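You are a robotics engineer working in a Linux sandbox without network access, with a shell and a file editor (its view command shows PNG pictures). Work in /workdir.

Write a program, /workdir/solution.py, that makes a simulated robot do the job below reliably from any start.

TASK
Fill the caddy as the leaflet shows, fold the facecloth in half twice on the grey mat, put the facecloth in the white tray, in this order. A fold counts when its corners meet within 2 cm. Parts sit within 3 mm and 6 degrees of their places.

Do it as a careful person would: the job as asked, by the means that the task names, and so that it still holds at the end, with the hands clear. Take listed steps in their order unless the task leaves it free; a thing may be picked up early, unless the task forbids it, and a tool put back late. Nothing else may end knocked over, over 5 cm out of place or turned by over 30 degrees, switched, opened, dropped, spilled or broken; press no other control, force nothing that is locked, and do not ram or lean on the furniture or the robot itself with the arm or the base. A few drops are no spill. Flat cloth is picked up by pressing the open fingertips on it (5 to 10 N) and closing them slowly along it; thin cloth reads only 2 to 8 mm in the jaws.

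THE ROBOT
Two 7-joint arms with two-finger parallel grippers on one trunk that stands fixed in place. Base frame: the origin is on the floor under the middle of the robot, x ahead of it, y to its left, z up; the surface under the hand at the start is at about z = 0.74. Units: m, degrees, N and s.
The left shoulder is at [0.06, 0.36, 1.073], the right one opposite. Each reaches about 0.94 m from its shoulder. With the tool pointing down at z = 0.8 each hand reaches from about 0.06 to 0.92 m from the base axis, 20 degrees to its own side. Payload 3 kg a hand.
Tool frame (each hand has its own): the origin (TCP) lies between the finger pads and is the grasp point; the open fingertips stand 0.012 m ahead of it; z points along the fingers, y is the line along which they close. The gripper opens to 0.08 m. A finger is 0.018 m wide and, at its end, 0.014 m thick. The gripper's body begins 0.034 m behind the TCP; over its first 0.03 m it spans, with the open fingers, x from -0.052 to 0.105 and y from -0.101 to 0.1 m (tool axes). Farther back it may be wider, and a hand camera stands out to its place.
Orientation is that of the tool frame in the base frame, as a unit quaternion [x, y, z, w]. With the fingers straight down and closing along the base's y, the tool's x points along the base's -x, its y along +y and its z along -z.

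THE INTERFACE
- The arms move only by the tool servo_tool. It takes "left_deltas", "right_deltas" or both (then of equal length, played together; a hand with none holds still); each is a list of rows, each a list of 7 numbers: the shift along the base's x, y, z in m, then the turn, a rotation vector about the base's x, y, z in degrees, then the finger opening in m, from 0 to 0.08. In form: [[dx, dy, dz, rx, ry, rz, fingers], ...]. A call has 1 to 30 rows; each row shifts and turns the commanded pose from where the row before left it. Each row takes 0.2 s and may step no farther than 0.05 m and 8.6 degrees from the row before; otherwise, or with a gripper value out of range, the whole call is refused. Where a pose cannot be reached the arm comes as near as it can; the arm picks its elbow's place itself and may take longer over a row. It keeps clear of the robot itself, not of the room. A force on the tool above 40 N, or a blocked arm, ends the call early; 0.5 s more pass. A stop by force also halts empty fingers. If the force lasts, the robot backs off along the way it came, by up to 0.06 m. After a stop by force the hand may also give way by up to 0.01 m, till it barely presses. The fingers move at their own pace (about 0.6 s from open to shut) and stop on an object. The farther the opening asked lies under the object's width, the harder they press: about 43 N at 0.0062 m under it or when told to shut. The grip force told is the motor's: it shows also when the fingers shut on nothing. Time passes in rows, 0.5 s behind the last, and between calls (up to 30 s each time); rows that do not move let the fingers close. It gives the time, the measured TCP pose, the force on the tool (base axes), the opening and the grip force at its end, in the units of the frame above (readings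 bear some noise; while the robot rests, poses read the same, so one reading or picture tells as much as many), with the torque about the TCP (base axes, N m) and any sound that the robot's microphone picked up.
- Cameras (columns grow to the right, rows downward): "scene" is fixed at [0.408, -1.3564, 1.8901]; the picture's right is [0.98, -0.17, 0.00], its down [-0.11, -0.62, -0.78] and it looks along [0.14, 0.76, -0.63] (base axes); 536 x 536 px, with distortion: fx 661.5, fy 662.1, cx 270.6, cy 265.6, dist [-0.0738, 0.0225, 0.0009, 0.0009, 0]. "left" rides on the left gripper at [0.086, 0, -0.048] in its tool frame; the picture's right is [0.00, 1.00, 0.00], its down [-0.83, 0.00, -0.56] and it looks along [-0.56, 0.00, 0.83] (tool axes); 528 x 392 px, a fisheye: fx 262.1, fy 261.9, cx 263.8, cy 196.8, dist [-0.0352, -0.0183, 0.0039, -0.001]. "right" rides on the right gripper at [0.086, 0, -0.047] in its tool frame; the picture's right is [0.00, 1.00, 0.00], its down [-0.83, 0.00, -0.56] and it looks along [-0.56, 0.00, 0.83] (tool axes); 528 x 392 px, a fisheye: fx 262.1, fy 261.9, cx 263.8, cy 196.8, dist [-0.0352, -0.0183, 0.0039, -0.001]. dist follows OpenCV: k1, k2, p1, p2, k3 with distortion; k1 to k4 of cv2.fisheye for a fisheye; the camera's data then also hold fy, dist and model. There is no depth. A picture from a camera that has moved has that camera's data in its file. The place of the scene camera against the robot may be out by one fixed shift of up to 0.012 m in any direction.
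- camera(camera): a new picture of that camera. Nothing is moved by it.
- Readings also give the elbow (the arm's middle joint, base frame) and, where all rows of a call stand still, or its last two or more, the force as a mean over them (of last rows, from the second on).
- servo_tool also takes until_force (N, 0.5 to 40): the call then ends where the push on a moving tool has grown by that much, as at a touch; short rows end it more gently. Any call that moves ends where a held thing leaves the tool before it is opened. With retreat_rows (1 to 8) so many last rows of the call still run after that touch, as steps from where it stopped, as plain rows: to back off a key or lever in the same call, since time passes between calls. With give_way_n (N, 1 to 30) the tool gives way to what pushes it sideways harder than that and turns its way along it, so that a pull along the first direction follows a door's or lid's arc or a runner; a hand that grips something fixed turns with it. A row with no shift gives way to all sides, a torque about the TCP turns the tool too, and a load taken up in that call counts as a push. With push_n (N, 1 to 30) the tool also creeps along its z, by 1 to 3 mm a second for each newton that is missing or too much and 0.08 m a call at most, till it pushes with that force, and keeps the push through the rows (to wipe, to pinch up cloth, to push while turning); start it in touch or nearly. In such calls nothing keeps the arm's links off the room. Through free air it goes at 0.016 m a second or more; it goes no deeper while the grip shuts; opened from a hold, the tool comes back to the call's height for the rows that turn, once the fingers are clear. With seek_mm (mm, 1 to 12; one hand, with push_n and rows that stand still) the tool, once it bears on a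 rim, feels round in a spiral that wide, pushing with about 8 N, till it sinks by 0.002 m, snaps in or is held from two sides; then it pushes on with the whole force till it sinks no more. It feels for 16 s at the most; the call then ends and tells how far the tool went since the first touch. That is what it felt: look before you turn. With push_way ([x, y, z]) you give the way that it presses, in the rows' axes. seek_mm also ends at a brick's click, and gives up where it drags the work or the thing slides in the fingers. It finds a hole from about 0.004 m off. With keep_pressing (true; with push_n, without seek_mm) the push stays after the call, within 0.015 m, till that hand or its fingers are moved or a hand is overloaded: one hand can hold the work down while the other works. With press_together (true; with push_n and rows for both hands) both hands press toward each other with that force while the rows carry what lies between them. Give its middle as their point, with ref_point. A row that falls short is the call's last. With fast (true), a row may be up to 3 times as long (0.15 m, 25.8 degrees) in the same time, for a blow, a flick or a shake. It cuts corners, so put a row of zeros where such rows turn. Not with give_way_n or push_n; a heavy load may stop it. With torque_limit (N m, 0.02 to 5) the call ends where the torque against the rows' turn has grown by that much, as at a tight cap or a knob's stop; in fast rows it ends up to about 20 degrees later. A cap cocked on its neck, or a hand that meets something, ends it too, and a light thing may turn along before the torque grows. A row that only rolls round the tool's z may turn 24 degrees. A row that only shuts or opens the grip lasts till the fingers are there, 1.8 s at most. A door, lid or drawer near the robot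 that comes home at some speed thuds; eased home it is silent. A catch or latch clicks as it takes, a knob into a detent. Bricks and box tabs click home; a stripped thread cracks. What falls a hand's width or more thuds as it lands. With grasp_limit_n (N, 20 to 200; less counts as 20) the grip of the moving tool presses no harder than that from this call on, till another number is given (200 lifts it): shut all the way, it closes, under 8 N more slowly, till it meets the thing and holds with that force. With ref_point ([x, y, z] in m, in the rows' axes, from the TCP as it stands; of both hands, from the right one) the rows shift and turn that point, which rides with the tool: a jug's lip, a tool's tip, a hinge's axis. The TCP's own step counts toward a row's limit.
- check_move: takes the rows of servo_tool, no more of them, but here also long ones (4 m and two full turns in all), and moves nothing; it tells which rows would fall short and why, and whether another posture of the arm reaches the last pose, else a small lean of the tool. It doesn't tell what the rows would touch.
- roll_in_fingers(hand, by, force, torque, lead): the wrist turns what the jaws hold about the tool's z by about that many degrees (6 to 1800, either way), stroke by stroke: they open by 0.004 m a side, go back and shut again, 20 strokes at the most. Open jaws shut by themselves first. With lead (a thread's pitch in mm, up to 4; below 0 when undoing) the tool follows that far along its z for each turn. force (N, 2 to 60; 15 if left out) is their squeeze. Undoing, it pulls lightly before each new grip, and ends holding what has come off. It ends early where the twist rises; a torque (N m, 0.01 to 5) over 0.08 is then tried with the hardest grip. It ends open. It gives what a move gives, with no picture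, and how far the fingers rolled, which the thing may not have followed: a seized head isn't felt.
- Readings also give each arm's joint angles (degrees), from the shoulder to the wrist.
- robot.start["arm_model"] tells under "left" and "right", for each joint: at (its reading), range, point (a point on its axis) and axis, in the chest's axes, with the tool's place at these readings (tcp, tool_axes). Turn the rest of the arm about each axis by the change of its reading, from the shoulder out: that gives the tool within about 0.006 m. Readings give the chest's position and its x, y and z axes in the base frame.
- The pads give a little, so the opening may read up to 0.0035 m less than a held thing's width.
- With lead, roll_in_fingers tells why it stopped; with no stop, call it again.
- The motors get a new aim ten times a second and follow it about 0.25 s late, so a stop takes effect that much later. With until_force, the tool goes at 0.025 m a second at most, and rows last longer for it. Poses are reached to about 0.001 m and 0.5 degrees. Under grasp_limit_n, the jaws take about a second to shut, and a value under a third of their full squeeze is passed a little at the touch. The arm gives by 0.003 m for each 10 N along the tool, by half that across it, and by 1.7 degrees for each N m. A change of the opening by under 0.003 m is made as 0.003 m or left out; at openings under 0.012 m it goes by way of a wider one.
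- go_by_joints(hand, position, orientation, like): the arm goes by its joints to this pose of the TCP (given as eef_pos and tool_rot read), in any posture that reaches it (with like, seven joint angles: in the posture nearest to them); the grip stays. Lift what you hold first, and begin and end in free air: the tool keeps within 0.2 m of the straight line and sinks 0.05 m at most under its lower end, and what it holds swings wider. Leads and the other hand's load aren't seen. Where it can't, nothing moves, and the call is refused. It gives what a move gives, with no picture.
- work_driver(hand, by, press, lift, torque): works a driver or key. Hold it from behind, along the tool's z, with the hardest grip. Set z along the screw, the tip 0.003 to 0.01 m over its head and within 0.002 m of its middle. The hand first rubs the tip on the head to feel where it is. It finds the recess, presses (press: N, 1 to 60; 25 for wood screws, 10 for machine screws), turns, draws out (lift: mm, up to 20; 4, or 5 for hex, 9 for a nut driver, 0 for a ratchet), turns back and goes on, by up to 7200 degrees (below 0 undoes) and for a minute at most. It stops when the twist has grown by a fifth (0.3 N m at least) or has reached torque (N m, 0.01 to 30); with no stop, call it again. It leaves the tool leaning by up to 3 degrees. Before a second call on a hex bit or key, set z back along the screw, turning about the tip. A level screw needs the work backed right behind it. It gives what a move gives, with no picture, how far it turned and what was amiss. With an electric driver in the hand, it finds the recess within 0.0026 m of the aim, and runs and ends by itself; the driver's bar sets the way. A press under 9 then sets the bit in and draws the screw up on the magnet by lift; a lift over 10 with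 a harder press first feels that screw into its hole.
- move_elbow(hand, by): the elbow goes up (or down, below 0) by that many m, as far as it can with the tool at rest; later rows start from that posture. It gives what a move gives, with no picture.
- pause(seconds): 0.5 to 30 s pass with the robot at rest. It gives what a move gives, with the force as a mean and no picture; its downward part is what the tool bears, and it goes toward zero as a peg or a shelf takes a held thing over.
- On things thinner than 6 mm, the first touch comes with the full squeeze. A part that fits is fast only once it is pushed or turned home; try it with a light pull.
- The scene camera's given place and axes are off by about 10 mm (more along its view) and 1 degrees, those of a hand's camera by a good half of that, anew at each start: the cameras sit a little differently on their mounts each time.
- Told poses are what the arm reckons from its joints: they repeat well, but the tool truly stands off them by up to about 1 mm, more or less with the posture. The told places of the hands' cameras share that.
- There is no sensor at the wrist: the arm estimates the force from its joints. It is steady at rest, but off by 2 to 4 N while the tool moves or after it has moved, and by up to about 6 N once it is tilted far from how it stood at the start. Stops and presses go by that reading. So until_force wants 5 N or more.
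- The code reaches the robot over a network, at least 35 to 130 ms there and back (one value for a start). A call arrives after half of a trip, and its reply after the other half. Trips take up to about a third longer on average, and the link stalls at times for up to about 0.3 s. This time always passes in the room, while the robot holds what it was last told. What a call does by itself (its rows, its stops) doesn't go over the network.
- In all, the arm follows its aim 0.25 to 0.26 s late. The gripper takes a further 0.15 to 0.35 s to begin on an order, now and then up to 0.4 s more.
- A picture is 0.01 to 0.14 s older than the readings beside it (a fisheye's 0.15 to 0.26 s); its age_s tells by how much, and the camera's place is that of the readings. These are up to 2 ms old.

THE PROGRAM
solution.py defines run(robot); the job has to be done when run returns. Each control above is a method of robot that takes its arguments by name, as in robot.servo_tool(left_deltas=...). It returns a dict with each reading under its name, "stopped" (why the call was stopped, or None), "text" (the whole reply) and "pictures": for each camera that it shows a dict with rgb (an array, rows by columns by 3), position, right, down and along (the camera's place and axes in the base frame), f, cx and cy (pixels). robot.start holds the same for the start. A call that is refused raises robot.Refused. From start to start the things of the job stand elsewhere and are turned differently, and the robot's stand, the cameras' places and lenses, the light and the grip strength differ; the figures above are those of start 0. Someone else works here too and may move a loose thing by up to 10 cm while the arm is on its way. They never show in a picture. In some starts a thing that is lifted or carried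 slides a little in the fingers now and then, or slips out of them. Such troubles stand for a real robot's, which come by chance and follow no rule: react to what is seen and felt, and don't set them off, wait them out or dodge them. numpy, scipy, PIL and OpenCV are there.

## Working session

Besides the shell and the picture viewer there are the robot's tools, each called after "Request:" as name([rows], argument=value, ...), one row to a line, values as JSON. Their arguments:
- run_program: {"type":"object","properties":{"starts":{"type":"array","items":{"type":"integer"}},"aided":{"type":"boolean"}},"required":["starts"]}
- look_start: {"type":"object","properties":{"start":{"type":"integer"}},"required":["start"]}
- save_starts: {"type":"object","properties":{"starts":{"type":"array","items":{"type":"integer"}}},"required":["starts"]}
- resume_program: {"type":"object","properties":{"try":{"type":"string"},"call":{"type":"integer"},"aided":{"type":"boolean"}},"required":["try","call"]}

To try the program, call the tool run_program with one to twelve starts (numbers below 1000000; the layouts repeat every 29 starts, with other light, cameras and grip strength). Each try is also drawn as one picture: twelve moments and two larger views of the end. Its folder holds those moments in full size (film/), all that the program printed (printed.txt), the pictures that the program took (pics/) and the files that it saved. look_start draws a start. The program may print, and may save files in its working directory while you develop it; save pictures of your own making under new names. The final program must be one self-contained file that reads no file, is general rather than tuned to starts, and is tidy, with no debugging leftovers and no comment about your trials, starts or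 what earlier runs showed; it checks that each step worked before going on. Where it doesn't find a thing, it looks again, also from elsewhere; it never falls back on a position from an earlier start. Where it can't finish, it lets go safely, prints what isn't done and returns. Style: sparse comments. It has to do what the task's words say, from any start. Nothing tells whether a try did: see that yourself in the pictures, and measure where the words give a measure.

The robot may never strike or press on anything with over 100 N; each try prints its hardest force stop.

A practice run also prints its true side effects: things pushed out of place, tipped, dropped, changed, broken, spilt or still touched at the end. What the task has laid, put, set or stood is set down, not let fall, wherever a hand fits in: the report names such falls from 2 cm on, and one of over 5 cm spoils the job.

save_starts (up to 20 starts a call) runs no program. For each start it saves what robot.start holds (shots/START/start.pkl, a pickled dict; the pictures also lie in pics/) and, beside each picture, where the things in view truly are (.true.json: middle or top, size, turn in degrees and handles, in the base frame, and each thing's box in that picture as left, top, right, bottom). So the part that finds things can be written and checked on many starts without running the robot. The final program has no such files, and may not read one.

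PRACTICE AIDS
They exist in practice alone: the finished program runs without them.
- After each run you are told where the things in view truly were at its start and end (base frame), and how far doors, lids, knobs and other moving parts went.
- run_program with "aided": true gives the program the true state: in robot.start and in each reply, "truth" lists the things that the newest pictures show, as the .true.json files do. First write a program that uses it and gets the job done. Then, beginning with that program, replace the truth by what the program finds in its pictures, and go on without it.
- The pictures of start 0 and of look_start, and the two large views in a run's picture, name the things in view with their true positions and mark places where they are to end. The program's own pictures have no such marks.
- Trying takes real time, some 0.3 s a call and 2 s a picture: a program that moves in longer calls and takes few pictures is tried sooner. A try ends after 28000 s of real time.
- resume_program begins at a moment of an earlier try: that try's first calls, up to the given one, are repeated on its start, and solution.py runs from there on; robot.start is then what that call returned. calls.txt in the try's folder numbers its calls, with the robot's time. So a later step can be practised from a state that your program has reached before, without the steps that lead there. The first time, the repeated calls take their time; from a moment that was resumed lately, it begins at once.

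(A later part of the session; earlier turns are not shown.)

```bash
cd /workdir; cat src/30_arms.py src/45_bench.py src/90_run.py; cat mk.sh tail.py mkx2.py
```

```text
class Trouble(Exception):
    """A step that didn't work."""


def attitude(yaw=0.0, pitch=0.0):
    """Fingers down and closing along y, then leaning away from the camera's side and turned about the vertical."""
    return Rot.from_euler('ZY', [yaw, -pitch], degrees=True) * Rot.from_quat([0, 1, 0, 0])


def leaning(q, towards, degrees):
    """The attitude q with the wrist moved over towards a level direction."""
    return Rot.from_rotvec(np.radians(degrees) * np.array([-towards[1], towards[0], 0])) * q


def shoulder(hand):
    return np.array([0.06, 0.36 * SIDE[hand], 1.073])


def spare_reach(hand, p, q):
    fingers = q.apply(UP)
    wrist = p - 0.207 * fingers - shoulder(hand)
    along = (wrist * fingers).sum(-1)
    across = np.sqrt(np.maximum((wrist ** 2).sum(-1) - along ** 2, 0))
    return 0.708 - np.hypot(along, across - 0.088)


def yaw_of(hand, q):
    """The turn of a hand about the vertical, within the range of its wrist."""
    middle = -40 * SIDE[hand]
    return wrap(bearing(q.apply([0, 1, 0])) - 90 - middle) + middle


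def turning(hand, start, end, least=1):
    """The number of steps of a turn that stays within the wrist's range, and the attitudes on its way."""
    turn = yaw_of(hand, end) - yaw_of(hand, start)
    lean = (spin(-turn) * end * start.inv()).as_rotvec()
    angle = np.hypot(turn, np.degrees(np.linalg.norm(lean))) + 0.1 * abs(turn) * np.linalg.norm(lean)
    count = max(least, int(np.ceil(angle / 7.5 - 1e-6)))
    return count, [spin(turn * t) * Rot.from_rotvec(lean * t) * start for t in np.linspace(0, 1, count + 1)]


class Arms:
    """Moves both hands through absolute poses and takes their pictures."""

    def __init__(self, robot):
        self.robot = robot
        self.state = robot.start
        self.aim = {hand: self.pose(hand) for hand in HANDS}
        self.asked = {hand: 0.08 for hand in HANDS}
        self.eyes = {hand: Eye() for hand in HANDS}

    def pose(self, hand):
        return np.array(self.state[hand + '_eef_pos']), Rot.from_quat(self.state[hand + '_tool_rot'])

    def opening(self, hand):
        return self.state[hand + '_opening']

    def look(self, hand):
        picture = self.robot.camera(camera=hand)['pictures'][hand]
        return View(picture, self.eyes[hand], self.pose(hand), self.opening(hand))

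    def rows(self, paths, step, rest):
        rows = {hand: [] for hand in paths}
        for leg in zip(*paths.values()):
            starts, count = dict(self.aim), 1
            for hand, (p, q, opening) in zip(paths, leg):
                p0, q0 = starts[hand]
                self.aim[hand] = p, q = p0 if p is None else np.array(p, float), q0 if q is None else q
                count = max(count, int(np.ceil(np.linalg.norm(p - p0) / step - 1e-6)), turning(hand, q0, q)[0])
                if opening is not None:
                    self.asked[hand] = float(np.clip(opening, 0, 0.08))
            for hand in paths:
                (p0, q0), (p, q) = starts[hand], self.aim[hand]
                way = turning(hand, q0, q, count)[1]
                rows[hand] += [[*((p - p0) / count), *(b * a.inv()).as_rotvec(degrees=True), self.asked[hand]]
                               for a, b in zip(way, way[1:])]
        return {hand: rows[hand] + [[0] * 6 + [self.asked[hand]]] * rest for hand in paths}

    def move(self, paths, step=0.04, rest=0, **options):
        """Follow waypoints (position, attitude, opening; None keeps it). Gives why it ended early, or None."""
        rows, halted = self.rows(paths, step, rest), False
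        for i in range(0, len(rows[next(iter(paths))]), 30):
            self.state = self.robot.servo_tool(**{hand + '_deltas': rows[hand][i:i + 30] for hand in paths}, **options)
            halted = 'out of reach' in self.state['text']
            if halted or self.state['stopped']:
                break
        why, pushing = self.state['stopped'], 'push_n' in options
        for hand in paths:
            p, q = self.pose(hand)
            off, turned = np.linalg.norm(p - self.aim[hand][0]), (q * self.aim[hand][1].inv()).magnitude()
            free = np.linalg.norm(self.state[hand + '_contact_force']) < 5
            if not pushing and (off > (0.008 if halted else 0.02) or turned > 0.07):
                trace('short', hand, (p - self.aim[hand][0]) * 1000, np.degrees(turned), why, self.state[hand + '_joint angles'])
                why = why or 'the arm fell short'
            if why or halted or pushing or (free and off > 0.0015):
                self.aim[hand] = (p, q)
        return why

    def go(self, hand, p=None, q=None, opening=None, **options):
        return self.move({hand: [(p, q, opening)]}, **options)

    def travel(self, paths, **options):
        why = self.move(paths, **options)
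        if why:
            raise Trouble(why)

    def is_twisted(self, hand):
        """Whether the shoulder has swung round towards the end of its range."""
        first, second = self.state[hand + '_joint angles'][:2]
        return abs(first) > 100 or second < -30

    def untwist(self, hand, p, q):
        trace('UNTWIST', hand, self.state[hand + '_joint angles'])
        self.state = self.robot.go_by_joints(hand=hand, position=p.tolist(), orientation=q.as_quat().tolist(),
                                             like=[0, 10, 0, 115, 0, 55, 0])
        self.aim[hand] = self.pose(hand)

    def shift(self, hand, by, **options):
        return self.go(hand, self.aim[hand][0] + by, **options)


CRUISE = 0.885
PLY = 0.005


class Bench:
    """What stands on the table, and how it is found."""

    def __init__(self, arms):
        self.arms = arms
        self.things = {name: Thing(name) for name in SHAPES}
        self.caddy, self.mat, self.tray = (self.things[name] for name in ('caddy', 'mat', 'tray'))
        self.found, self.seated = set(), []

    def others(self, *names):
        return [self.things[name] for name in self.things if name in self.found - {'mat', *names}]

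    def back_edge(self):
        """How far ahead the table is known to be free of the leaflet."""
        return max(self.caddy.points()[:, 0].max(), self.mat.p[0] + 0.17) + 0.015

    def park(self, hand):
        arms = self.arms
        p, aside = arms.aim[hand][0], np.array([0.63, 0.5 * SIDE[hand], 1.0])
        if np.linalg.norm(p - aside) > 0.01:
            arms.move({hand: [(at(p, max(p[2], 0.93)), None, None), (aside, attitude(), 0.08)]})
        if arms.is_twisted(hand):
            arms.untwist(hand, aside, attitude())

    def view_from(self, hand, p, yaw=0, opening=0.08):
        """A picture from a pose, or from as near to it as the arm reaches."""
        p, q, now = np.array(p, float), attitude(yaw), self.arms.aim[hand][0]
        p[0] = min(p[0], self.back_edge() - 0.04) if 'caddy' in self.found else p[0]
        p -= unit(at(p - shoulder(hand), 0)) * max(0, 0.005 - spare_reach(hand, p, q))
        self.arms.move({hand: [(at(now, max(now[2], CRUISE)), None, None), (at(p, max(p[2], CRUISE)), q, opening),
                               (p, None, None)]}, rest=1)
        return self.arms.look(hand)

    def views_round(self, hand, centre, height, opening=0.08):
        return [self.view_from(hand, at(centre[:2] - heading(yaw) * 0.3 * (height - 0.8), height), yaw, opening)
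                for yaw in (60, 0, -60)]

    def locate(self, thing, views, centre, reach, least=0.55):
        """Look for a thing that stands near a point; gives whether it was found."""
        others, step = self.others(thing.name), 0.006 if thing.radius < 0.1 else 0.012
        places = grid(np.subtract(centre[:2], reach), np.add(centre[:2], reach), step)
        places[:, 2] = TABLE + PLY * (thing.radius < 0.1) * self.over_cloth(places)
        places = places[(gap(places + 0.004 * UP, others) > 0.006) & (places[:, 0] > self.mat.p[0] - 0.185)]
        result = standing(thing, views, places, step, others)
        if result.support > least:
            thing.take_pose(result)
            self.found.add(thing.name)
        return result.support > least

    def over_cloth(self, places):
        return (abs(places - self.mat.p)[..., :2] < 0.135).all(-1)

    def survey(self):
        """Find everything, from other places too if the first pictures lack the mat, the tray or the caddy."""
        for look, wanted in ((self.survey_right, {'mat', 'tray'}), (self.survey_left, {'caddy'})):
            for offset in np.array([(0, 0, 0), (0.03, -0.08, 0.03), (-0.03, 0.08, -0.03)]):
                if not wanted <= self.found:
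                    look(offset)
            if not wanted <= self.found:
                raise Trouble(f'the {min(wanted - self.found)} was not found')
            self.park('right')

    def survey_right(self, offset):
        views = [self.view_from('right', p + offset, yaw) for p, yaw in
                 (((0.6, -0.22, 1.02), 0), ((0.68, -0.33, 0.98), 65), ((0.62, -0.02, 1.0), -55))]
        places = grid((0.6, -0.32), (0.86, 0.2), 0.014)
        search(self.mat, views, places, 0.014, [0])
        views += [self.view_from('right', at(self.mat.p + by, 0.91), yaw) for by, yaw in
                  (((-0.06, -0.1, 0), -25), ((-0.03, -0.16, 0), 60))]
        calibrate(self.arms.eyes['right'], views, self.mat, places, [0], [0])
        if self.mat.support > 0.3:
            self.found.add('mat')
            self.locate(self.tray, views, self.mat.p + (0.08, -0.4, 0), 0.18, 0.4)
            self.locate(self.things['lid'], views, (0.7, -0.33), (0.22, 0.38))

    def survey_left(self, offset):
        views = [self.view_from('left', p + offset, yaw) for p, yaw in
                 (((0.68, 0.5, 1.0), -65), ((0.58, 0.34, 1.02), 0), ((0.68, 0.24, 1.0), 65))]
        places = grid((0.58, 0.0), (0.95, 0.62), 0.014)
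        search(self.caddy, views, places, 0.014)
        views += [self.view_from('left', at(self.caddy.p + (-0.03, -0.01 * side, 0), 0.89), 65 * side)
                  for side in (1, 0, -1)]
        calibrate(self.arms.eyes['left'], views, self.caddy, places, None, [0, 180])
        if self.caddy.support > 0.6:
            self.found.add('caddy')
            for name in ('bottle', 'block', 'bowl', 'dropper', 'brush', 'tub', 'jar'):
                self.locate(self.things[name], views[:3], (0.7, 0.35), (0.2, 0.4))

    def track_caddy(self, views):
        """Fit the caddy where it was, or else search round there; what is in it goes along."""
        caddy, others = self.caddy.copy(), self.others('caddy')
        if fit(caddy, views, ON_TABLE, (6, 3, 2), others) < 0.5:
            places = grid(self.caddy.p - 0.13, self.caddy.p + 0.13, 0.012)
            yaws = self.caddy.yaw + np.arange(-45, 46, 15)
            caddy = standing(caddy, views, places, 0.012, self.others('caddy', *self.seated), yaws)
        if caddy.support < 0.5:
            return False
        self.caddy.take_pose(caddy)
        for name in self.seated:
            self.things[name].take_pose(seat_of(name, caddy))
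        return True

    def track_tray(self, views):
        """Fit the tray where it was, or else search round there, leaving aside what the cloth hides."""
        for view in views:
            view.known_clear = view.clear * (cv2.dilate(view.share['cloth'], np.ones((7, 7))) < 0.5)
        tray = self.tray.copy()
        if fit(tray, views, ON_TABLE, (8, 5, 3, 2)) > 0.5:
            self.tray.take_pose(tray)
        else:
            self.locate(self.tray, views, self.tray.p, 0.13, 0.4)

    def is_there(self, thing, view):
        """Fit a standing thing near where it is thought to be; gives whether it is there."""
        fits = [thing.copy(), thing.copy()]
        for guess, reaches in zip(fits, ((3, 3, 2), (10, 5, 3, 2))):
            fit(guess, [view], ON_TABLE, reaches, self.others(thing.name))
        guess = max(fits, key=lambda result: result.support)
        trace('there', thing.name, fits[0].support, fits[1].support, (guess.p - thing.p) * 1000)
        if guess.support < 0.45 or likeness(guess, [view], guess.p[None], guess.q)[0] < 0.2:
            return False
        thing.take_pose(guess)
        return True

    def is_seated(self, thing, views):
        """Whether the pictures show a thing upright and all the way down in its place in the caddy."""
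        seat, others = seat_of(thing.name, self.caddy), self.others(thing.name)
        fits = [Thing(thing.name, seat.p + rise * UP, seat.q, seat.sunk - rise) for rise in (0, seat.sunk)]
        for guess in fits:
            fit(guess, views, (0.002, 0.002, 0.003, 4, 6, 3), (4, 3, 2), others, axes=seat.q)
        seen = max(fits, key=lambda guess: guess.support + 0.05 * (guess is fits[0]))
        off = np.linalg.norm(seen.middle - seat.middle)
        trace('seen', thing.name, seen.support, fits[1].support, off * 1000, seen.tilt)
        if seen.support < 0.55 or off > 0.004 or seen.tilt > (10 if thing.name == 'brush' else 4.5):
            return False
        thing.take_pose(seat)
        self.found.add(thing.name)
        return True

    def neighbours_moved(self, view, target):
        """Find anew the loose things near the target that are plainly no longer where they were."""
        moved = False
        for thing in self.others(target.name, 'caddy', 'tray', *self.seated):
            was = thing.p
            if np.linalg.norm(was - target.p) < 0.2 and thing.tilt < 1 and view.shows(thing, self.others(thing.name)):
                if likeness(thing, [view], was[None], thing.q)[0] < 0.1 and self.locate(thing, [view], was, 0.12, 0.7):
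                    trace('neighbour', thing.name, (thing.p - was) * 1000)
                    moved |= np.linalg.norm(thing.p - was) > 0.008
        return moved

    def find(self, hand, thing):
        """Look from several sides for a thing, however it stands or lies, first near where it last was."""
        self.found.discard(thing.name)
        known = thing.p[0] > 0.3
        centre = thing.middle if known else np.array([0.66, 0.33 * SIDE[hand], TABLE])
        for reach, height in ((0.13, 0.9), (0.3, 1.0)) if known else ((0.35, 1.0),):
            views = self.views_round(hand, centre, height)
            if hand == 'left' and self.track_caddy(views) and thing.sunk and self.is_seated(thing, views):
                return
            if self.locate(thing, views, centre, reach, 0.75):
                return
            others = self.others(thing.name)
            on_table, seat = Thing(thing.name), seat_of(thing.name, self.caddy)
            self.locate(on_table, views, centre, reach)
            self.found.discard(thing.name)
            on_caddy = standing(thing, views, self.caddy.world(grid((-0.115, -0.065), (0.12, 0.07), 0.006, 0.024)),
                                0.006, others)
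            guesses = [Thing(thing.name, seat.p + share * seat.sunk * UP, seat.q) for share in (0.5, 1)]
            anyhow = fallen(thing, views, centre, reach, others, guesses)
            thing.take_pose(max(on_table, on_caddy, anyhow, key=lambda found: found.support - 0.06 * (found is anyhow)))
            trace('find', thing.name, on_table.support, on_caddy.support, anyhow.support, anyhow.middle * 1000, anyhow.tilt)
            if thing.support > 0.55:
                if thing.name == 'block' and thing.tilt > 90:
                    thing.place(thing.middle, thing.q * Rot.from_euler('x', np.pi))
                self.found.add(thing.name)
                return
        thing.take_pose(Thing(thing.name, centre))
        raise Trouble(f'the {thing.name} was not found')


def run(robot):
    bench = Bench(Arms(robot))
    bench.survey()
    Filler(bench).fill()
    Folder(bench).fold_and_stow()
    bench.park('right')
#!/bin/sh
cd /workdir; cat src/*.py "$@" tail.py > solution.py; python3 -m py_compile solution.py


import pickle, inspect, traceback
np.set_printoptions(precision=1,suppress=True,linewidth=200)
_LOG=[]; _T=[0.0]; _B=[None]
def trace(*a):
    with open('out.txt','a') as f: print(f'{_T[0]:.1f}',*[round(float(x),3) if isinstance(x,(float,np.floating)) else x for x in a],file=f)
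class _Spy:
    def __init__(s,r): s.r=r; s.start=r.start; s.st=r.start; s.n=0
    def __getattr__(s,name):
        def call(**k):
            a=getattr(s.r,name)(**k); s.n+=1; st=[f.function for f in inspect.stack(0)[1:8]]
            who=next((f for f in st if f not in('look','move','go','travel','shift','view_from','views_round','<listcomp>','<dictcomp>')),'')
            if name=='camera':
                b=_B[0]; fr=[f.frame.f_locals for f in inspect.stack(0)[1:8]]; th=next((f['thing'].name for f in fr if isinstance(f.get('thing'),Thing)),'')
                _LOG.append(dict(tag=who,thing=th,n=s.n,cam=k['camera'],pic=a['pictures'][k['camera']],st={u:v for u,v in s.st.items() if u not in('pictures','truth')},truth=a.get('truth'),
                   eye={h:(e.error,e.table) for h,e in b.arms.eyes.items()},things={n:(t.p,t.q.as_quat()) for n,t in b.things.items() if n in b.found},hold=None))
                with open('log.pkl','ab') as f: pickle.dump(_LOG[-1],f)
                trace('  pic',len(_LOG)-1,'call',s.n,who,th)
            elif 'time' in a:
                s.st=a; _T[0]=a['time']
                if name!='servo_tool' or a['stopped'] and 'until_force' not in k or 'push_n' in k:
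                    trace('  call',s.n,who,*[f"{h[0]} {a[h+'_eef_pos']} F{a[h+'_contact_force']} op{a[h+'_opening']} g{a[h+'_grip_force']}" for h in HANDS if h+'_deltas' in k],(a['stopped'] or '')[:60])
            return a
        return call
_init=Bench.__init__
def _i(s,*a): _B[0]=s; _init(s,*a)
Bench.__init__=_i
_run=run
def run(robot):
    try: _run(_Spy(robot))
    except Exception: trace(traceback.format_exc()); print(traceback.format_exc()[-90:])
# usage: mk({start: overrides}) ; the start is recognised by the order of tray place and a hash-free key (scene picture mean)
import os,pickle,numpy as np
from tab import truth as truth0
HOOK='''

def truth_cloth(tag):
    t=[t for t in _LOG[-1]['truth'] or [] if t['name']=='facecloth']
    if not t: return
    t=t[0]; c=np.array(t['own_corners'])[:,:2]
    trace('##',tag,np.round(c*1000).astype(int).tolist(),'top',t['top_z'],t['lies_open'])
def peek(F,hand,tag,yaw,look=True):
    if look: F.arms.look(hand)
    t=[t for t in _LOG[-1]['truth'] or [] if t['name']=='facecloth']
    if not t: return
    t=t[0]; c=np.array(t['own_corners']); p,q=F.arms.pose(hand)
    trace('%%',tag,F.folds,np.round(spin(-yaw).apply(c-p)*1000).astype(int).tolist(),round(F.arms.opening(hand)*1000,1),F.arms.state[hand+'_grip_force'],F.arms.state[hand+'_contact_force'][2],len(_LOG)-1)
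'''
def mk(variants, full=False, base=dict(sy=-0.02), extra=''):
    """variants: {layout: [dicts]} or list; picked by the try's folder name if it can be seen"""
    src=HOOK+'''
TAB=%r
_run0=run
def run(robot):
    V.update(%r)
    t=[t for t in robot.start.get('truth') or [] if t['name']=='tray']
    v=min(TAB.items(),key=lambda kv:np.hypot(*np.subtract(kv[0],t[0]['top'][:2])))[1] if t and TAB else {}
    V.update(v); trace('VAR',str(v).replace(' ','').replace("'",''))
    if not %r: Filler.fill=lambda s: None
    _run0(robot)
'''%({tuple(truth0(s%29)['tray']['top'][:2]):v for s,v in variants.items()},base,full)+extra
    open('xc.py','w').write(src); os.system('./mk.sh xc.py')
```

```bash
cd /workdir; cat src/10_shapes.py src/55_outline.py; cat t41.py dev.py sd.py t37.py
```

```text
"""Fill the manicure caddy, fold the facecloth twice on the mat and lay it in the tray."""
from typing import NamedTuple

import cv2
import numpy as np
from scipy.optimize import least_squares
from scipy.spatial.transform import Rotation as Rot

TABLE = 0.74
HANDS = ('left', 'right')
SIDE = {'left': 1, 'right': -1}
UP = np.array([0.0, 0.0, 1.0])

# Mean and spread of log(R/G), log(B/G) and log brightness, relative to the table top.
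COLOURS = {
    'pink': ((0.0, 0.0, -0.15), (0.04, 0.04, 0.45)),
    'white': ((-0.13, -0.03, 0.0), (0.04, 0.045, 0.45)),
    'grey': ((-0.19, 0.045, -0.6), (0.045, 0.04, 0.35)),
    'cloth': ((0.02, 0.33, -0.7), (0.05, 0.08, 0.45)),
    'violet': ((0.12, 0.56, -0.6), (0.07, 0.09, 0.6)),
    'blue': ((-0.48, 0.31, -0.55), (0.14, 0.08, 0.45)),
    'teal': ((-0.58, -0.05, -0.8), (0.16, 0.07, 0.6)),
    'wood': ((0.06, -0.39, -0.55), (0.05, 0.08, 0.5)),
    'yellow': ((0.04, -0.8, -0.6), (0.06, 0.2, 0.45)),
    'red': ((0.5, -0.39, -0.95), (0.08, 0.1, 0.45)),
    'amber': ((0.29, -0.28, -1.25), (0.08, 0.16, 0.35)),
    'black': ((-0.1, -0.03, -1.8), (0.12, 0.1, 0.4)),
}

# Pockets in the caddy's frame: u, v, size, depth (mm).
POCKETS = {
    'bottle': (-85, 32, 30.7, 12), 'jar': (-22, 30, 50.8, 12), 'block': (40, 32, (25.8, 25.8), 16),
    'tub': (88, 32, 36.7, 12), 'bowl': (-75, -34, 46.4, 9), 'dropper': (-10, -36, 25.7, 12),
    'brush': (62, -34, (70.9, 25), 6),
}

# Convex pieces from the foot up: surface, z0, z1, size and, if it tapers, size at z1 (mm; a pair is a box).
SHAPES = {
    'bottle': [('blue', 1.1, 18.5, 29.9), ('white', 18.5, 45.3, 29.9), ('blue', 45.3, 55.4, 29.9),
               ('blue', 55.4, 62.6, 29.9, 19.2), ('white', 62.6, 83.6, 19.2), ('white', 83.6, 85.5, 19.2, 16)],
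    'jar': [('glass', 0.2, 49.7, 49.7), ('cotton', 3, 31.7, 41.1), ('light', 31.7, 31.7, 41.1)],
    'block': [('violet', 0.8, 84.1, (25, 25)), ('top', 84.1, 84.1, (25, 25))],
    'tub': [('yellow', 0.7, 15.4, 36), ('white', 15.4, 37.4, 36.6), ('yellow', 37.4, 39.8, 36),
            ('white', 39.8, 50.6, 37.2), ('top', 50.6, 50.6, 37.2)],
    'bowl': [('glaze', 2.9, 14.3, 44.8), ('glaze', 14.3, 33.5, 44.8, 56), ('teal', 33.5, 33.5, 56),
             ('top', 35.5, 35.5, 52.3)],
    'dropper': [('amber', 2.3, 15.1, 25.3), ('label', 15.1, 35.1, 25.3), ('amber', 35.1, 43.8, 25.5, 15.5),
                ('black', 43.8, 53.6, 15.5), ('black', 53.6, 68.3, 9.4)],
    'brush': [('red', 0.5, 12.3, (69.7, 23.4)), ('tufts', 12.3, 24, (64, 19))],
    'lid': [('wood', 0, 6.9, 43), ('wood', 6.9, 12.7, 51.8), ('top', 12.7, 12.7, 51.8), ('wood', 12.7, 25.7, 13.9),
            ('top', 25.7, 25.7, 13.9)],
    'caddy': [('wood', 1.8, 23.1, (235.2, 134.7))]
    + [('dark', 23.1, 23.1, size, size, (u, v)) for u, v, size, _ in POCKETS.values()],
    'mat': [('grey', 0, 0, (339.4, 359.1, 15))],
    'tray': [('white', 0, 28, (197, 197, 12), (200, 200, 12))],
}


def unit(v):
    return np.asarray(v, float) / np.linalg.norm(v)


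def at(p, z):
    return np.array([p[0], p[1], z])


def spin(degrees):
    return Rot.from_euler('z', degrees, degrees=True)


def heading(degrees):
    return np.array([np.cos(np.radians(degrees)), np.sin(np.radians(degrees))])


def bearing(v):
    return np.degrees(np.arctan2(v[1], v[0]))


def wrap(angle, period=360):
    return (angle + period / 2) % period - period / 2


def section(size):
    """Outline of a circle, a box or a box with rounded corners, in mm."""
    if np.isscalar(size):
        return heading(np.arange(0, 360, 7.5)).T * size / 2
    radius = size[2] if len(size) > 2 else 0
    half = np.array(size[:2]) / 2 - radius
    arcs = [half * sign + radius * heading(90 * k + np.linspace(0, 90, 5 if radius else 1)).T
            for k, sign in enumerate([(1, 1), (-1, 1), (-1, -1), (1, -1)])]
    return np.vstack(arcs)


class Piece:
    def __init__(self, surface, z0, z1, size0, size1=None, middle=(0, 0)):
        self.surface = surface
        self.rings = np.array([np.c_[section(s) + middle, np.full(len(section(s)), z)]
                               for s, z in ((size0, z0), (size1 or size0, z1))]) / 1000


class Thing:
    """A rigid thing: its pieces, the middle of its foot, its attitude and how deep it is sunk in a pocket."""

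    def __init__(self, name, p=(0, 0, TABLE), q=None, sunk=0.0):
        self.name, self.sunk = name, sunk
        self.pieces = [Piece(*row) for row in SHAPES[name]]
        self.p = np.array(p, float)
        self.q = Rot.identity() if q is None else q
        self.corners = np.vstack([piece.rings.reshape(-1, 3) for piece in self.pieces])
        self.height = self.corners[:, 2].max()
        self.radius = np.hypot(*self.corners[:, :2].T).max()
        size = SHAPES[name][0][3]
        self.period = 0 if np.isscalar(size) else 90 if size[0] == size[1] else 180
        self.support = 0.0

    def world(self, points):
        return points @ self.q.as_matrix().T + self.p

    def copy(self):
        return Thing(self.name, self.p, self.q, self.sunk)

    def exposed(self, piece):
        """The corners of a piece above the pocket's rim, with more points along long edges, which a lens bends."""
        rings = np.maximum(piece.rings, [-1, -1, self.sunk])
        following = np.roll(rings, -1, axis=1)
        count = int(np.linalg.norm(following - rings, axis=2).max() / 0.015) + 1
        return np.vstack([(rings + (following - rings) * k / count).reshape(-1, 3) for k in range(count)])

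    def points(self):
        return self.world(self.corners)

    def place(self, middle, q):
        self.p, self.q = middle - q.apply(UP) * self.height / 2, q

    def take_pose(self, other):
        self.p, self.q, self.sunk, self.support = other.p, other.q, other.sunk, other.support

    @property
    def middle(self):
        return self.p + self.q.apply(UP) * self.height / 2

    @property
    def yaw(self):
        return bearing(self.q.apply([1, 0, 0]))

    @property
    def tilt(self):
        return np.degrees(np.arccos(np.clip(self.q.apply(UP)[2], -1, 1)))


class Patch:
    """The outline of the cloth from above: its corners near left, near right, far right and far left."""

    def __init__(self, corners):
        self.corners = np.array(corners, float)
        near_left, near_right, far_right, far_left = self.corners
        self.middle = self.corners.mean(0)
        self.ends = {'left': (near_left + far_left) / 2, 'right': (near_right + far_right) / 2}
        ahead, across = (far_left + far_right - near_left - near_right) / 2, self.ends['left'] - self.ends['right']
        self.size = np.linalg.norm([ahead, across], axis=1)
        self.yaw = bearing(ahead + across[::-1] * [1, -1])
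        self.ahead, self.left = heading(self.yaw), heading(self.yaw + 90)
        self.sides = np.linalg.norm(self.corners - np.roll(self.corners, 1, axis=0), axis=1)


def cloth_seen(view, points, z):
    """For points on a level: how surely a view shows cloth there, and whether it shows them at all."""
    uv = view.project(np.concatenate([points, np.full(points.shape[:-1] + (1,), z)], -1))
    return sample(view.share['cloth'] + view.share['violet'], uv), sample(view.clear, uv, cv2.INTER_NEAREST) > 0


def rough_patch(views, centre, z):
    """The box round the largest stretch of cloth near a point, or None."""
    steps = np.arange(-0.32, 0.32, 0.004)
    points = np.stack(np.meshgrid(steps, steps), -1) + centre[:2]
    shares, seen = np.array([cloth_seen(view, points, z) for view in views]).swapaxes(0, 1)
    mask = ((shares * seen).sum(0) > 0.5 * seen.sum(0)).astype(np.uint8)
    count, labels, stats, _ = cv2.connectedComponentsWithStats(cv2.morphologyEx(mask, cv2.MORPH_OPEN, np.ones((5, 5))))
    if count < 2 or stats[1:, -1].max() < 500:
        return None
    middle, size, turn = cv2.minAreaRect(points[labels == 1 + stats[1:, -1].argmax()].astype(np.float32))
    corners = cv2.boxPoints((middle, size, turn))
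    return Patch(corners[np.argsort((bearing((corners - middle).T) - 90) % 360)])


def corner_seen(view, guess, outward, z):
    """The tip of the cloth's outline near a point, or None if the view doesn't show one there."""
    steps = np.arange(-0.022, 0.022, 0.0005)
    for _ in range(3):
        points = np.stack(np.meshgrid(steps, steps), -1) + guess
        share, seen = cloth_seen(view, points, z)
        cloth = points[cv2.morphologyEx((share > 0.5).astype(np.uint8), cv2.MORPH_OPEN, np.ones((3, 3))) > 0]
        if len(cloth) < 250:
            guess = guess - 0.015 * outward
            continue
        guess, before = cloth[np.argsort(cloth @ outward)[-200:]].mean(0) + 0.0035 * outward, guess
        if np.linalg.norm(guess - before) < 0.008:
            return guess if seen.mean() > 0.95 else None
    return None


def traced_patch(patch, views, heights):
    """The outline with each corner where the nearest of the views shows it, and how many corners were seen."""
    corners, count = patch.corners.copy(), 0
    for k, (guess, z) in enumerate(zip(patch.corners, heights)):
        for view in sorted(views, key=lambda view: np.linalg.norm(view.tool[0][:2] - guess)):
            tip = corner_seen(view, guess, heading(patch.yaw + 135 + 90 * k), z)
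            if tip is not None:
                corners[k], count = tip, count + 1
                break
    return Patch(corners), count
from dev import *
import glob
for d in sorted(glob.glob('runs/083_*'))+sorted(glob.glob('runs/063_*')):
    L=load(d); l=[x for x in L if x['tag']=='outline'][-1]; v=view(l); m=l['things']['mat'][0]
    o=[]
    for y in np.arange(-0.2,0.21,0.1):
        xs=np.arange(m[0]-0.26,m[0]-0.172,0.0005); P=np.c_[xs,0*xs+y,0*xs+0.74]; uv=v.project(P)
        s=sample(v.share['pink'],uv); c=sample(v.clear,uv,cv2.INTER_NEAREST)
        k=np.argmax(np.cumsum((s-0.5)[::-1])); o.append(round((xs[::-1][k]-m[0])*1000) if c.all() else None)
    print(d[-8:],np.round(m[:2],3),o,np.round(v.p,2))
import glob,pickle,sys,time,json
exec(''.join(open(f).read() for f in sorted(glob.glob('/workdir/src/*.py'))))
from mont import mont
from tab import truth as truth0
NAMES={'bottle':'hand mist bottle','jar':'cotton pad jar','block':'buffer block','tub':'hand balm tub','bowl':'finger bowl','dropper':'cuticle oil dropper','brush':'scrubbing brush','lid':'wooden jar lid','caddy':'manicure caddy','mat':'grey mat','tray':'tray'}
def mkview(l,eye):
    h=l['cam']; st=l['st']
    v=View(l['pic'],eye,(np.array(st[h+'_eef_pos']),Rot.from_quat(st[h+'_tool_rot'])),st[h+'_opening']); v.tag=l['tag']; return v
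def truths(d,L):
    T=truth0(int(d.split('start')[1])%29)
    for l in L:
        for t in l.get('truth') or []: T.setdefault(t['name'],t)
    return T
def tthing(T,n):
    t=T[NAMES[n]]; c=t.get('centre',t.get('top')); return Thing(n,at(c,t['foot_top_z'][0] if 'foot_top_z' in t else TABLE),spin(t['yaw']+(90 if n=='mat' else 0)))
def draw(v,things,others=(),S=3,reach=3,box=None,pad=15):
    im=cv2.resize(v.rgb[...,::-1].astype(np.uint8),None,fx=S,fy=S,interpolation=cv2.INTER_CUBIC)
    hid=cv2.resize(v.clear,None,fx=S,fy=S,interpolation=cv2.INTER_NEAREST)==0; im[hid,0]=im[hid,0]//2+100
    sc=v.paint([*things,*others]); A=[]
    for t in things:
        for pc in t.pieces:
            _,uv,n=v.contour(t,pc); A.append(uv)
            for u in uv: cv2.circle(im,tuple(np.round((u+.5)*S-.5).astype(int).tolist()),0,(0,0,255),-1)
        loc,uv,n,k=v.edges(t,sc,reach)
        for u in uv: cv2.circle(im,tuple(np.round((u+.5)*S-.5).astype(int).tolist()),1,(0,255,0),-1)
    if box is None:
        A=np.vstack(A); box=[*(A.min(0)-pad).clip(0),*(A.max(0)+pad)]
    b=(np.array(box)*S).astype(int); im=im[b[1]:b[3],b[0]:b[2]]
    return cv2.rotate(np.ascontiguousarray(im),cv2.ROTATE_180)
np.set_printoptions(precision=2,suppress=True,linewidth=200)
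def trace(*a): print(*a)
def load(d):
    L=[]
    with open(d+'/log.pkl','rb') as f:
        while True:
            try: L.append(pickle.load(f))
            except EOFError: break
    return L
def lview(L,i):
    l=L[i]; eye=Eye(); eye.error,eye.table=L[-1]['eye'][l['cam']]; return mkview(l,eye)
def lthings(l): return {n:Thing(n,p,Rot.from_quat(q)) for n,(p,q) in l['things'].items()}
def rdir(r,s): return glob.glob(f'runs/{int(r):03d}_start{s}')[0]
import glob,sys,re,numpy as np
for r in sys.argv[1:]:
  for d in sorted(glob.glob(f'runs/{int(r):03d}_*'),key=lambda d:int(d.split('start')[1])):
    o=d.split('start')[1]; yaw=0
    for l in open(d+'/out.txt'):
        w=l.split()
        if len(w)<2: continue
        if w[1]=='VAR': o+=' '+w[2].replace('0.','.').strip('{}')
        if w[1]=='outline': P=np.array(eval(l[l.index('[['):l.index(']]')+2]))
        if w[1]=='%%':
            c=np.array(eval(l[l.index('[['):l.index(']]')+2])); m=c-c[1]
            if w[3]=='0': o+=' [h zL%d zR%d|%d]'%(c[0,2]-c[3,2],c[1,2]-c[2,2],c[:,2].mean())
            elif w[3]=='1': o+=' [%s c0 %d,%d c3 %d,%d op%s g%.0f]'%(w[2][0],*c[0,1:],*c[3,1:],w[-4],float(w[-3]))
            else: o+=' [%s %d %d %d|%d%s]'%(w[2][0],m[0,1],m[2,1],m[3,1],c[1,1],' op%s'%w[-4] if w[2]=='clamp' else '')
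            last=w[2]
        if w[1]=='##' and w[2]!='0':
            c=np.array(eval(l[l.index('[['):l.index(']]')+2]))
            if w[2]=='1': o+=' L%d,%d R%d,%d'%(*(c[3]-c[0]),*(c[2]-c[1]))
            else:
                k=np.argmin(np.linalg.norm(P-c.mean(0),axis=1)); e=P[k]-P[k-1]+P[(k+1)%4]-P[k-2]; a=np.arctan2(e[1],e[0]) if k!=2 else 0
                R=np.array([[np.cos(a),-np.sin(a)],[np.sin(a),np.cos(a)]]); m=np.round((c-c[1])@R).astype(int)
                o+=' ==(%d,%d)(%d,%d)(%d,%d) M%.0f t%s'%(*m[0],*m[2],*m[3],max(np.linalg.norm(a-b) for a in c for b in c),w[-2][3:].ljust(2,'0'))+('\n    ' if k==2 else '')
        if (w[1]=='TROUBLE' and 'facecloth' in l) or 'Error' in l or 'Trouble:' in l or 'Refused' in l: o+=' !!'+l.strip()[-40:]
    print(o[:520])
from dev import *
import glob
ims=[];lab=[]
for r in sys.argv[3:]:
  for d in sorted(glob.glob(f'runs/{r}_*'),key=lambda d:int(d.split('start')[1])):
    L=load(d); ls=[x for x in L if x['tag']==sys.argv[2]]
    if sys.argv[2]=='outline':
        ls=[x for x in ls if any(t['name']=='facecloth' and t['lies_open']<0.4 for t in x['truth'] or [])]
    if not ls: continue
    ims.append(np.ascontiguousarray(ls[0]['pic']['rgb'][::-1,::-1,::-1][120:330,155:375])); lab.append(d.split('start')[1])
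mont(ims,min(10,len(ims)),'v/m.png',float(sys.argv[1]),lab)
```

```bash
cd /workdir; cat src/20_vision.py; cat src/40_plan.py
```

```text
# How far a fit may move a thing: shifts (m) along and turns (degrees) about three axes.
ON_TABLE = (0.02, 0.02, 0, 0, 0, 15)
FREE = (0.01, 0.01, 0.01, 15, 15, 15)


def log_colour(rgb):
    logs = np.log(rgb + 4)
    return np.stack([logs[..., 0] - logs[..., 1], logs[..., 2] - logs[..., 1], logs.mean(-1)], -1)


def sample(image, uv, how=cv2.INTER_LINEAR):
    flat = uv.reshape(-1, 2).astype(np.float32)
    count = len(flat)
    maps = np.resize(flat, (-(-max(count, 1) // 1024), 1024, 2))
    out = cv2.remap(image, maps, None, how)
    return out.reshape(-1, *image.shape[2:])[:count].reshape(uv.shape[:-1] + image.shape[2:])


def box_corners(x, y, z):
    return np.array([[a, b, c] for a in x for b in y for c in z], float)


def finger_corners(opening, side):
    half = opening / 2
    tip = box_corners((-0.012, 0.012), (half - 0.001, half + 0.016), (-0.01, 0.013))
    root = box_corners((-0.013, 0.013), (half + 0.004, half + 0.028), (-0.034, -0.008))
    return np.vstack([tip, root]) * [1, side, 1]


class Eye:
    """A hand camera: the error of its mount and the colour in which it sees the table."""

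    def __init__(self):
        self.error = np.zeros(6)
        self.table = None

    def set(self, error, views):
        self.error = np.array(error, float)
        for view in views:
            view.aim()


class View:
    """One fisheye picture."""

    def __init__(self, picture, eye, tool, opening):
        self.picture, self.eye, self.tool, self.opening = picture, eye, tool, opening
        self.rgb = picture['rgb'].astype(np.float32)
        left, _, right = np.linalg.svd(np.array([picture[k] for k in ('right', 'down', 'along')]).T)
        self.told_axes = left @ right
        self.aim()
        if eye.table is None:
            eye.table = self.table_colour()
        colour = log_colour(cv2.GaussianBlur(self.rgb, (0, 0), 0.7)) - eye.table
        odds = {name: np.exp(-0.5 * (((colour - mean) / spread) ** 2).sum(-1).clip(0, 60)).astype(np.float32)
                for name, (mean, spread) in COLOURS.items()}
        total = sum(odds.values()) + 1e-6
        self.share = {name: value / total for name, value in odds.items()}
        self.share.update(dict.fromkeys(('light', 'tufts', 'dark'), self.share['white']))
        self.share['grey'] += self.share['white']

    def aim(self):
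        self.axes = self.told_axes @ Rot.from_rotvec(self.eye.error[3:]).as_matrix()
        self.p = np.array(self.picture['position']) + self.told_axes @ self.eye.error[:3]
        self.known_clear = None

    def project(self, points):
        q = (points - self.p) @ self.axes
        k = self.picture['dist']
        r = np.hypot(q[..., 0], q[..., 1]) + 1e-12
        t = np.minimum(np.arctan2(r, q[..., 2]), 1.6)
        t2 = t * t
        scale = t * (1 + t2 * (k[0] + t2 * (k[1] + t2 * (k[2] + t2 * k[3])))) / r
        return np.stack([self.picture['f'] * scale * q[..., 0] + self.picture['cx'],
                         self.picture['fy'] * scale * q[..., 1] + self.picture['cy']], -1)

    def table_colour(self):
        x, y = np.meshgrid(np.arange(0.56, 0.88, 0.004), np.arange(-0.3, 0.3, 0.004) + self.p[1])
        rgb = sample(cv2.GaussianBlur(self.rgb, (0, 0), 1.5), self.project(np.stack([x, y, 0 * x + TABLE], -1)))
        colour = log_colour(rgb.reshape(-1, 3))
        reddish = (colour[:, 0] > 0.07) & (abs(colour[:, 1]) < 0.16) & (colour[:, 2] > 4.3)
        return np.median(colour[reddish] if reddish.any() else colour, 0)

    def fill(self, canvas, points, value):
        hull = cv2.convexHull(self.project(points).astype(np.float32))
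        cv2.fillConvexPoly(canvas, np.round(hull * 16).astype(np.int32), value, shift=4)

    @property
    def clear(self):
        if self.known_clear is None:
            self.known_clear = self.clear_part()
        return self.known_clear

    def clear_part(self):
        """Pixels within the lens that the gripper doesn't hide."""
        rows, columns = np.indices(self.rgb.shape[:2])
        inside = np.hypot(columns - self.picture['cx'], rows - self.picture['cy']) < 0.95 * self.picture['f']
        clear = (inside & (rows > 2) & (rows < 0.88 * len(rows))).astype(np.uint8)
        for side in (1, -1):
            self.fill(clear, self.tool[0] + self.tool[1].apply(finger_corners(self.opening, side)), 0)
        return clear

    def paint(self, things):
        """Number of the piece seen at each pixel, and the list of pieces with their things."""
        canvas = np.zeros(self.clear.shape, np.uint8)
        pieces = [(None, None)]
        for thing in sorted(things, key=lambda t: (t.radius < 0.1, -np.linalg.norm((t.p - self.p)[:2]))):
            for piece in thing.pieces:
                self.fill(canvas, thing.world(thing.exposed(piece)), len(pieces))
                pieces.append((thing, piece))
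        return canvas, pieces

    def shows(self, thing, others):
        """Whether most of a thing would be in sight."""
        canvas, pieces = self.paint([thing, *others])
        seen = np.array([owner is thing for owner, _ in pieces])[canvas] & (self.clear > 0)
        return seen.sum() > max(0.8 * (self.paint([thing])[0] > 0).sum(), 300)

    def contour(self, thing, piece):
        """Points along the outline of a piece: in its own frame, in the picture, and their outward normals."""
        points = thing.exposed(piece)
        uv = self.project(thing.world(points))
        corners = points[cv2.convexHull(uv.astype(np.float32), returnPoints=False)[:, 0]]
        corners = np.vstack([corners, corners[:1]])
        outline = self.project(thing.world(corners))
        along = np.r_[0, np.cumsum(np.linalg.norm(np.diff(outline, axis=0), axis=1))]
        steps = np.arange(1, along[-1] - 1, max(3, along[-1] / 150))
        before, local, after = (np.stack([np.interp(steps + d, along, c) for c in corners.T], -1) for d in (-1, 0, 1))
        a, b, c = (self.project(thing.world(points)) for points in (before, local, after))
        length = np.linalg.norm(c - a, axis=1)
        normal = (c - a)[:, ::-1] * [1, -1] / (length[:, None] + 1e-9)
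        smooth = length > 0.95 * (np.linalg.norm(b - a, axis=1) + np.linalg.norm(c - b, axis=1))
        return local[smooth], b[smooth], normal[smooth]

    def edges(self, thing, scene, reach):
        """Edges found near the outline of a thing: its points, where they are seen, normals, number sought."""
        canvas, pieces = scene
        surfaces = np.array([piece.surface if piece else '' for _, piece in pieces])
        found, sought = [], 0
        for number, (owner, piece) in enumerate(pieces):
            if owner is not thing or piece.surface in ('tufts', 'cotton') or (
                    reach > 3 and piece.surface not in self.share):
                continue
            local, uv, normal = self.contour(thing, piece)
            inner, outer = (sample(canvas, uv + d * normal, cv2.INTER_NEAREST) for d in (-1.5, 2))
            keep = (inner == number) & (outer != number)
            keep &= (surfaces[outer] != piece.surface) | ((reach <= 3) & (outer < number - 1))
            for d in (-3, 3):
                keep &= sample(self.clear, uv + d * normal, cv2.INTER_NEAREST) > 0
            if keep.any():
                local, uv, normal = local[keep], uv[keep], normal[keep]
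                offset, good = self.step_along(uv, normal, piece.surface, reach)
                found.append(np.c_[local, uv + normal * offset[:, None], normal][good])
                sought += len(uv)
        found = np.vstack(found) if found else np.zeros((0, 7))
        return found[:, :3], found[:, 3:5], found[:, 5:7], sought

    def step_along(self, uv, normal, surface, reach):
        """Distance along each normal to an edge, and whether it is a clear one. From afar, colours tell which."""
        s = np.arange(-reach - 4, reach + 4.1, 0.5)
        lines = uv[:, None] + normal[:, None] * s[:, None]
        across = normal[:, None, ::-1] * [1, -1]
        rgb = sum(sample(self.rgb, lines + d * across, cv2.INTER_CUBIC) for d in (-1, 0, 1)) / 3
        slope = np.linalg.norm(rgb[:, 5:-9] - rgb[:, 9:-5], axis=-1) / np.sqrt(rgb[:, 7:-7].mean(-1).clip(0) + 20)
        merit = slope[:, 1:-1] * (slope[:, 1:-1] >= slope[:, :-2]) * (slope[:, 1:-1] >= slope[:, 2:])
        if reach > 3 and surface == 'dark':
            level = np.log(rgb.mean(-1).clip(1))
            merit *= (level[:, 11:-5] - level[:, 5:-11] > 0.08) * sample(self.share['wood'], lines[:, 13:-3])
        elif reach > 3:
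            level = sample(self.share[surface], lines)
            merit *= level[:, 3:-13] - level[:, 13:-3] > 0.4
        rows = np.arange(len(uv))
        best = (merit * (1 - 0.5 * (s[8:-8] / reach) ** 2)).argmax(1)
        a, b, c = (slope[rows, best + d] for d in (0, 1, 2))
        return s[best + 8] + 0.25 * (a - c) / np.minimum(a - 2 * b + c, -1e-6), merit[rows, best] > 0.6


def support(thing, views, others=()):
    """The share of a thing's visible outline that lies on edges."""
    hits = sought = 0
    for view in views:
        pixels = np.clip(0.18 / np.linalg.norm(thing.middle - view.p), 1, 2)
        local, uv, normal, count = view.edges(thing, view.paint([thing, *others]), 2 if pixels < 1.3 else 3)
        hits += (abs(((view.project(thing.world(local)) - uv) * normal).sum(1)) < pixels).sum()
        sought += count
    return hits / max(sought, 25)


def fit(thing, views, slack, reaches=(6, 3, 2), others=(), eye=None, axes=Rot.identity()):
    """Move a thing (and an eye's mount) until its outline lies on the edges seen."""
    scale = np.r_[slack[:3], np.radians(slack[3:]), np.repeat([0.01, 0.015], 3) * (eye is not None)]
    free = np.flatnonzero(scale)
    middle, q, mount = thing.middle, thing.q, eye.error if eye else None

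    def apply(x):
        change = np.zeros(12)
        change[free] = x * scale[free]
        thing.place(middle + axes.apply(change[:3]), Rot.from_rotvec(axes.apply(change[3:6])) * q)
        if eye:
            eye.set(mount + change[6:], views)

    def residuals(x):
        apply(x)
        return np.concatenate([((view.project(thing.world(local)) - uv) * normal).sum(1)
                               for view, (local, uv, normal, _) in zip(views, matches)] + [x])

    def slopes(x):
        here = residuals(x)
        return np.stack([(residuals(x + d) - here) / 1e-4 for d in np.eye(len(x)) * 1e-4], 1)

    x = np.zeros(len(free))
    for reach in reaches:
        matches = [view.edges(thing, view.paint([thing, *others]), reach) for view in views]
        x = least_squares(residuals, x, slopes, loss='cauchy', f_scale=reach / 4, xtol=1e-3, ftol=1e-4, max_nfev=15).x
        apply(x)
    thing.support = support(thing, views, others)
    return thing.support


# Ways to hold each thing: height of the grip over its foot, width there, turn of the hand against the thing,
# and how far from its middle (m, degrees).
GRIPS = {
    'bottle': [(0.076, 0.018, 0, 0)], 'jar': [(0.042, 0.05, 0, 0)], 'block': [(0.072, 0.025, 0, 0)],
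    'tub': [(0.044, 0.037, 0, 0)], 'lid': [(0.029, 0.013, 0, 0)], 'dropper': [(0.055, 0.015, 0, 0)],
    'bowl': [(0.036, 0.056, 0, 0)],
    'brush': [(0.026, 0.066, 90, -0.004), (0.026, 0.021, 0, 0.021), (0.026, 0.021, 0, -0.021)],
}
FALLEN_GRIPS = {
    'bottle': [(0.048, 0.03, 0, 0)], 'jar': [(0.032, 0.05, 0, 0)], 'block': [(0.05, 0.025, 0, 0)],
    'tub': [(0.032, 0.037, 0, 0)], 'lid': [(0.014, 0.052, 0, 0)], 'dropper': [(0.032, 0.025, 0, 0)],
    'bowl': [(0.03, 0.054, 0, 0)], 'brush': [(0.014, 0.07, 90, 0)],
}


def hand_points(opening):
    """Points over the gripper, its camera, its fingers and the wrist, in the tool's frame."""
    half = opening / 2
    parts = [((-0.022, 0.022), (-0.102, 0.102), -0.034), ((-0.033, 0.033), (-0.04, 0.04), -0.055),
             ((-0.053, -0.02), (-0.016, 0.016), -0.038), ((0.072, 0.108), (-0.016, 0.016), -0.042),
             ((0.02, 0.072), (-0.016, 0.016), -0.05)]
    for side in (1, -1):
        parts += [((-0.011, 0.011), (side * half, side * (half + 0.015)), 0.012),
                  ((-0.011, 0.011), (side * half, side * (half + 0.027)), -0.01)]
    faces = [box_corners(*(np.linspace(a, b, int(abs(b - a) / 0.012) + 2) for a, b in (x, y)), [z]) for x, y, z in parts]
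    wrist = [np.c_[heading(np.arange(0, 360, 30)).T * radius, np.full(12, z)]
             for radius, z in ((0.055, -0.09), (0.06, -0.13), (0.09, -0.17), (0.09, -0.22))]
    return np.vstack(faces + wrist)


def gap(points, things):
    """Distance from each point to the nearest of the things, below zero inside one."""
    nearest = np.ones(points.shape[:-1])
    for thing in things:
        local = (points - thing.p) @ thing.q.as_matrix()
        for piece in thing.pieces:
            half = np.ptp(piece.rings[0, :, :2], axis=0) / 2
            if thing.period:
                outside = abs(local[..., :2] - piece.rings[0, :, :2].mean(0)) - half
                level = np.linalg.norm(outside.clip(0), axis=-1) + outside.max(-1).clip(None, 0)
            else:
                level = np.linalg.norm(local[..., :2], axis=-1) - half[0]
            above = local[..., 2] - piece.rings[1, 0, 2]
            distance = np.hypot(level.clip(0), above.clip(0)) + np.maximum(level, above).clip(None, 0)
            nearest = np.minimum(nearest, distance)
    return nearest


class Pose(NamedTuple):
    merit: float
    p: np.ndarray
    q: Rot
    room: float


def best_pose(hand, thing, grip, pitch, play, things, back):
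    """The best way round for the hand to hold a thing where it is, with so much play between the fingers."""
    height, width, turn, offset = grip
    things = [other for other in things if np.linalg.norm(other.p - thing.p) < 0.2 + other.radius]
    yaws = turn + np.arange(0, 360, thing.period or 7.5)
    q = thing.q * Rot.from_euler('z', yaws[:, None], degrees=True) * attitude(0, pitch)
    usable = (abs(q.apply([0, 1, 0])[:, 2]) < 0.35) & (q.apply(UP)[:, 2] < -0.3)
    if not usable.any():
        return Pose(-9, thing.p, q[0], -1)
    yaws, q = yaws[usable], q[usable]
    p = thing.world(height * UP + offset * np.c_[heading(yaws).T, 0 * yaws])
    p[:, 2] = np.maximum(p[:, 2], max(thing.points()[:, 2].min(), TABLE) + 0.0185)
    world = np.einsum('kij,nj->kni', q.as_matrix(), hand_points(min(width + play, 0.08))) + p[:, None]
    leaflet = (back + 0.7 * (world[..., 2] - TABLE) - world[..., 0]) * 0.8 + 0.01
    room = np.minimum(gap(world, things), np.minimum(leaflet, world[..., 2] - TABLE + 0.002)).min(1)
    camera, seen = p + q.apply([0.086, 0, -0.048]), thing.p + 0.02 * UP
    sight = gap(seen + (camera - seen)[:, None] * np.linspace(0.3, 0.9, 7)[:, None], things).min(1)
    closing = q.apply([0, 1, 0]).T
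    yaws = wrap(bearing(closing) - 90 + 40 * SIDE[hand]) - 40 * SIDE[hand]
    wrist = SIDE[hand] * (yaws - bearing(thing.p - shoulder(hand)))
    spare = spare_reach(hand, p, q)
    merit = np.minimum(room, 0.008) * 3 + np.minimum(room, 0.02) + 0.2 * sight.clip(-0.01, 0.01) - 4e-5 * abs(wrist)
    merit += 20 * np.minimum(spare - 0.002, 0) + np.minimum(spare - 0.01, 0) - (wrist > 110) - (wrist < -195)
    merit -= 0.5 * closing[2] ** 2
    best = merit.argmax()
    return Pose(merit[best], p[best], q[best], room[best])


def plan_transfer(hand, thing, goals, things, back):
    """Choose the grip and the hand's poses for taking a thing and standing it at one of the goals."""
    pitches = (0, 5, -5, 10, -10, 15, -15, 20) if thing.tilt < 3 else range(-140, 141, 10)
    plans = []
    for grip in GRIPS[thing.name] + FALLEN_GRIPS[thing.name] * int(thing.tilt > 20):
        for pitch in pitches:
            take = best_pose(hand, thing, grip, pitch, 0.024, things, back)
            for goal in goals if take.room > -0.01 or not plans else ():
                put = best_pose(hand, goal, grip, pitch, 0.012, things, back)
                plans.append((take.merit + put.merit - 4e-4 * abs(pitch) - 0.2 * abs(grip[3]), grip, take, put, goal))
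    return max(plans, key=lambda plan: plan[0])[1:]


def seat_of(name, caddy):
    """The thing as it stands once it is in its place."""
    u, v, _, depth = POCKETS['jar' if name == 'lid' else name]
    foot = caddy.world(np.array([u, v, 24 - depth]) / 1000)
    return Thing(name, foot + 0.043 * UP, caddy.q, 0.0069) if name == 'lid' else Thing(name, foot, caddy.q, depth / 1000)
```

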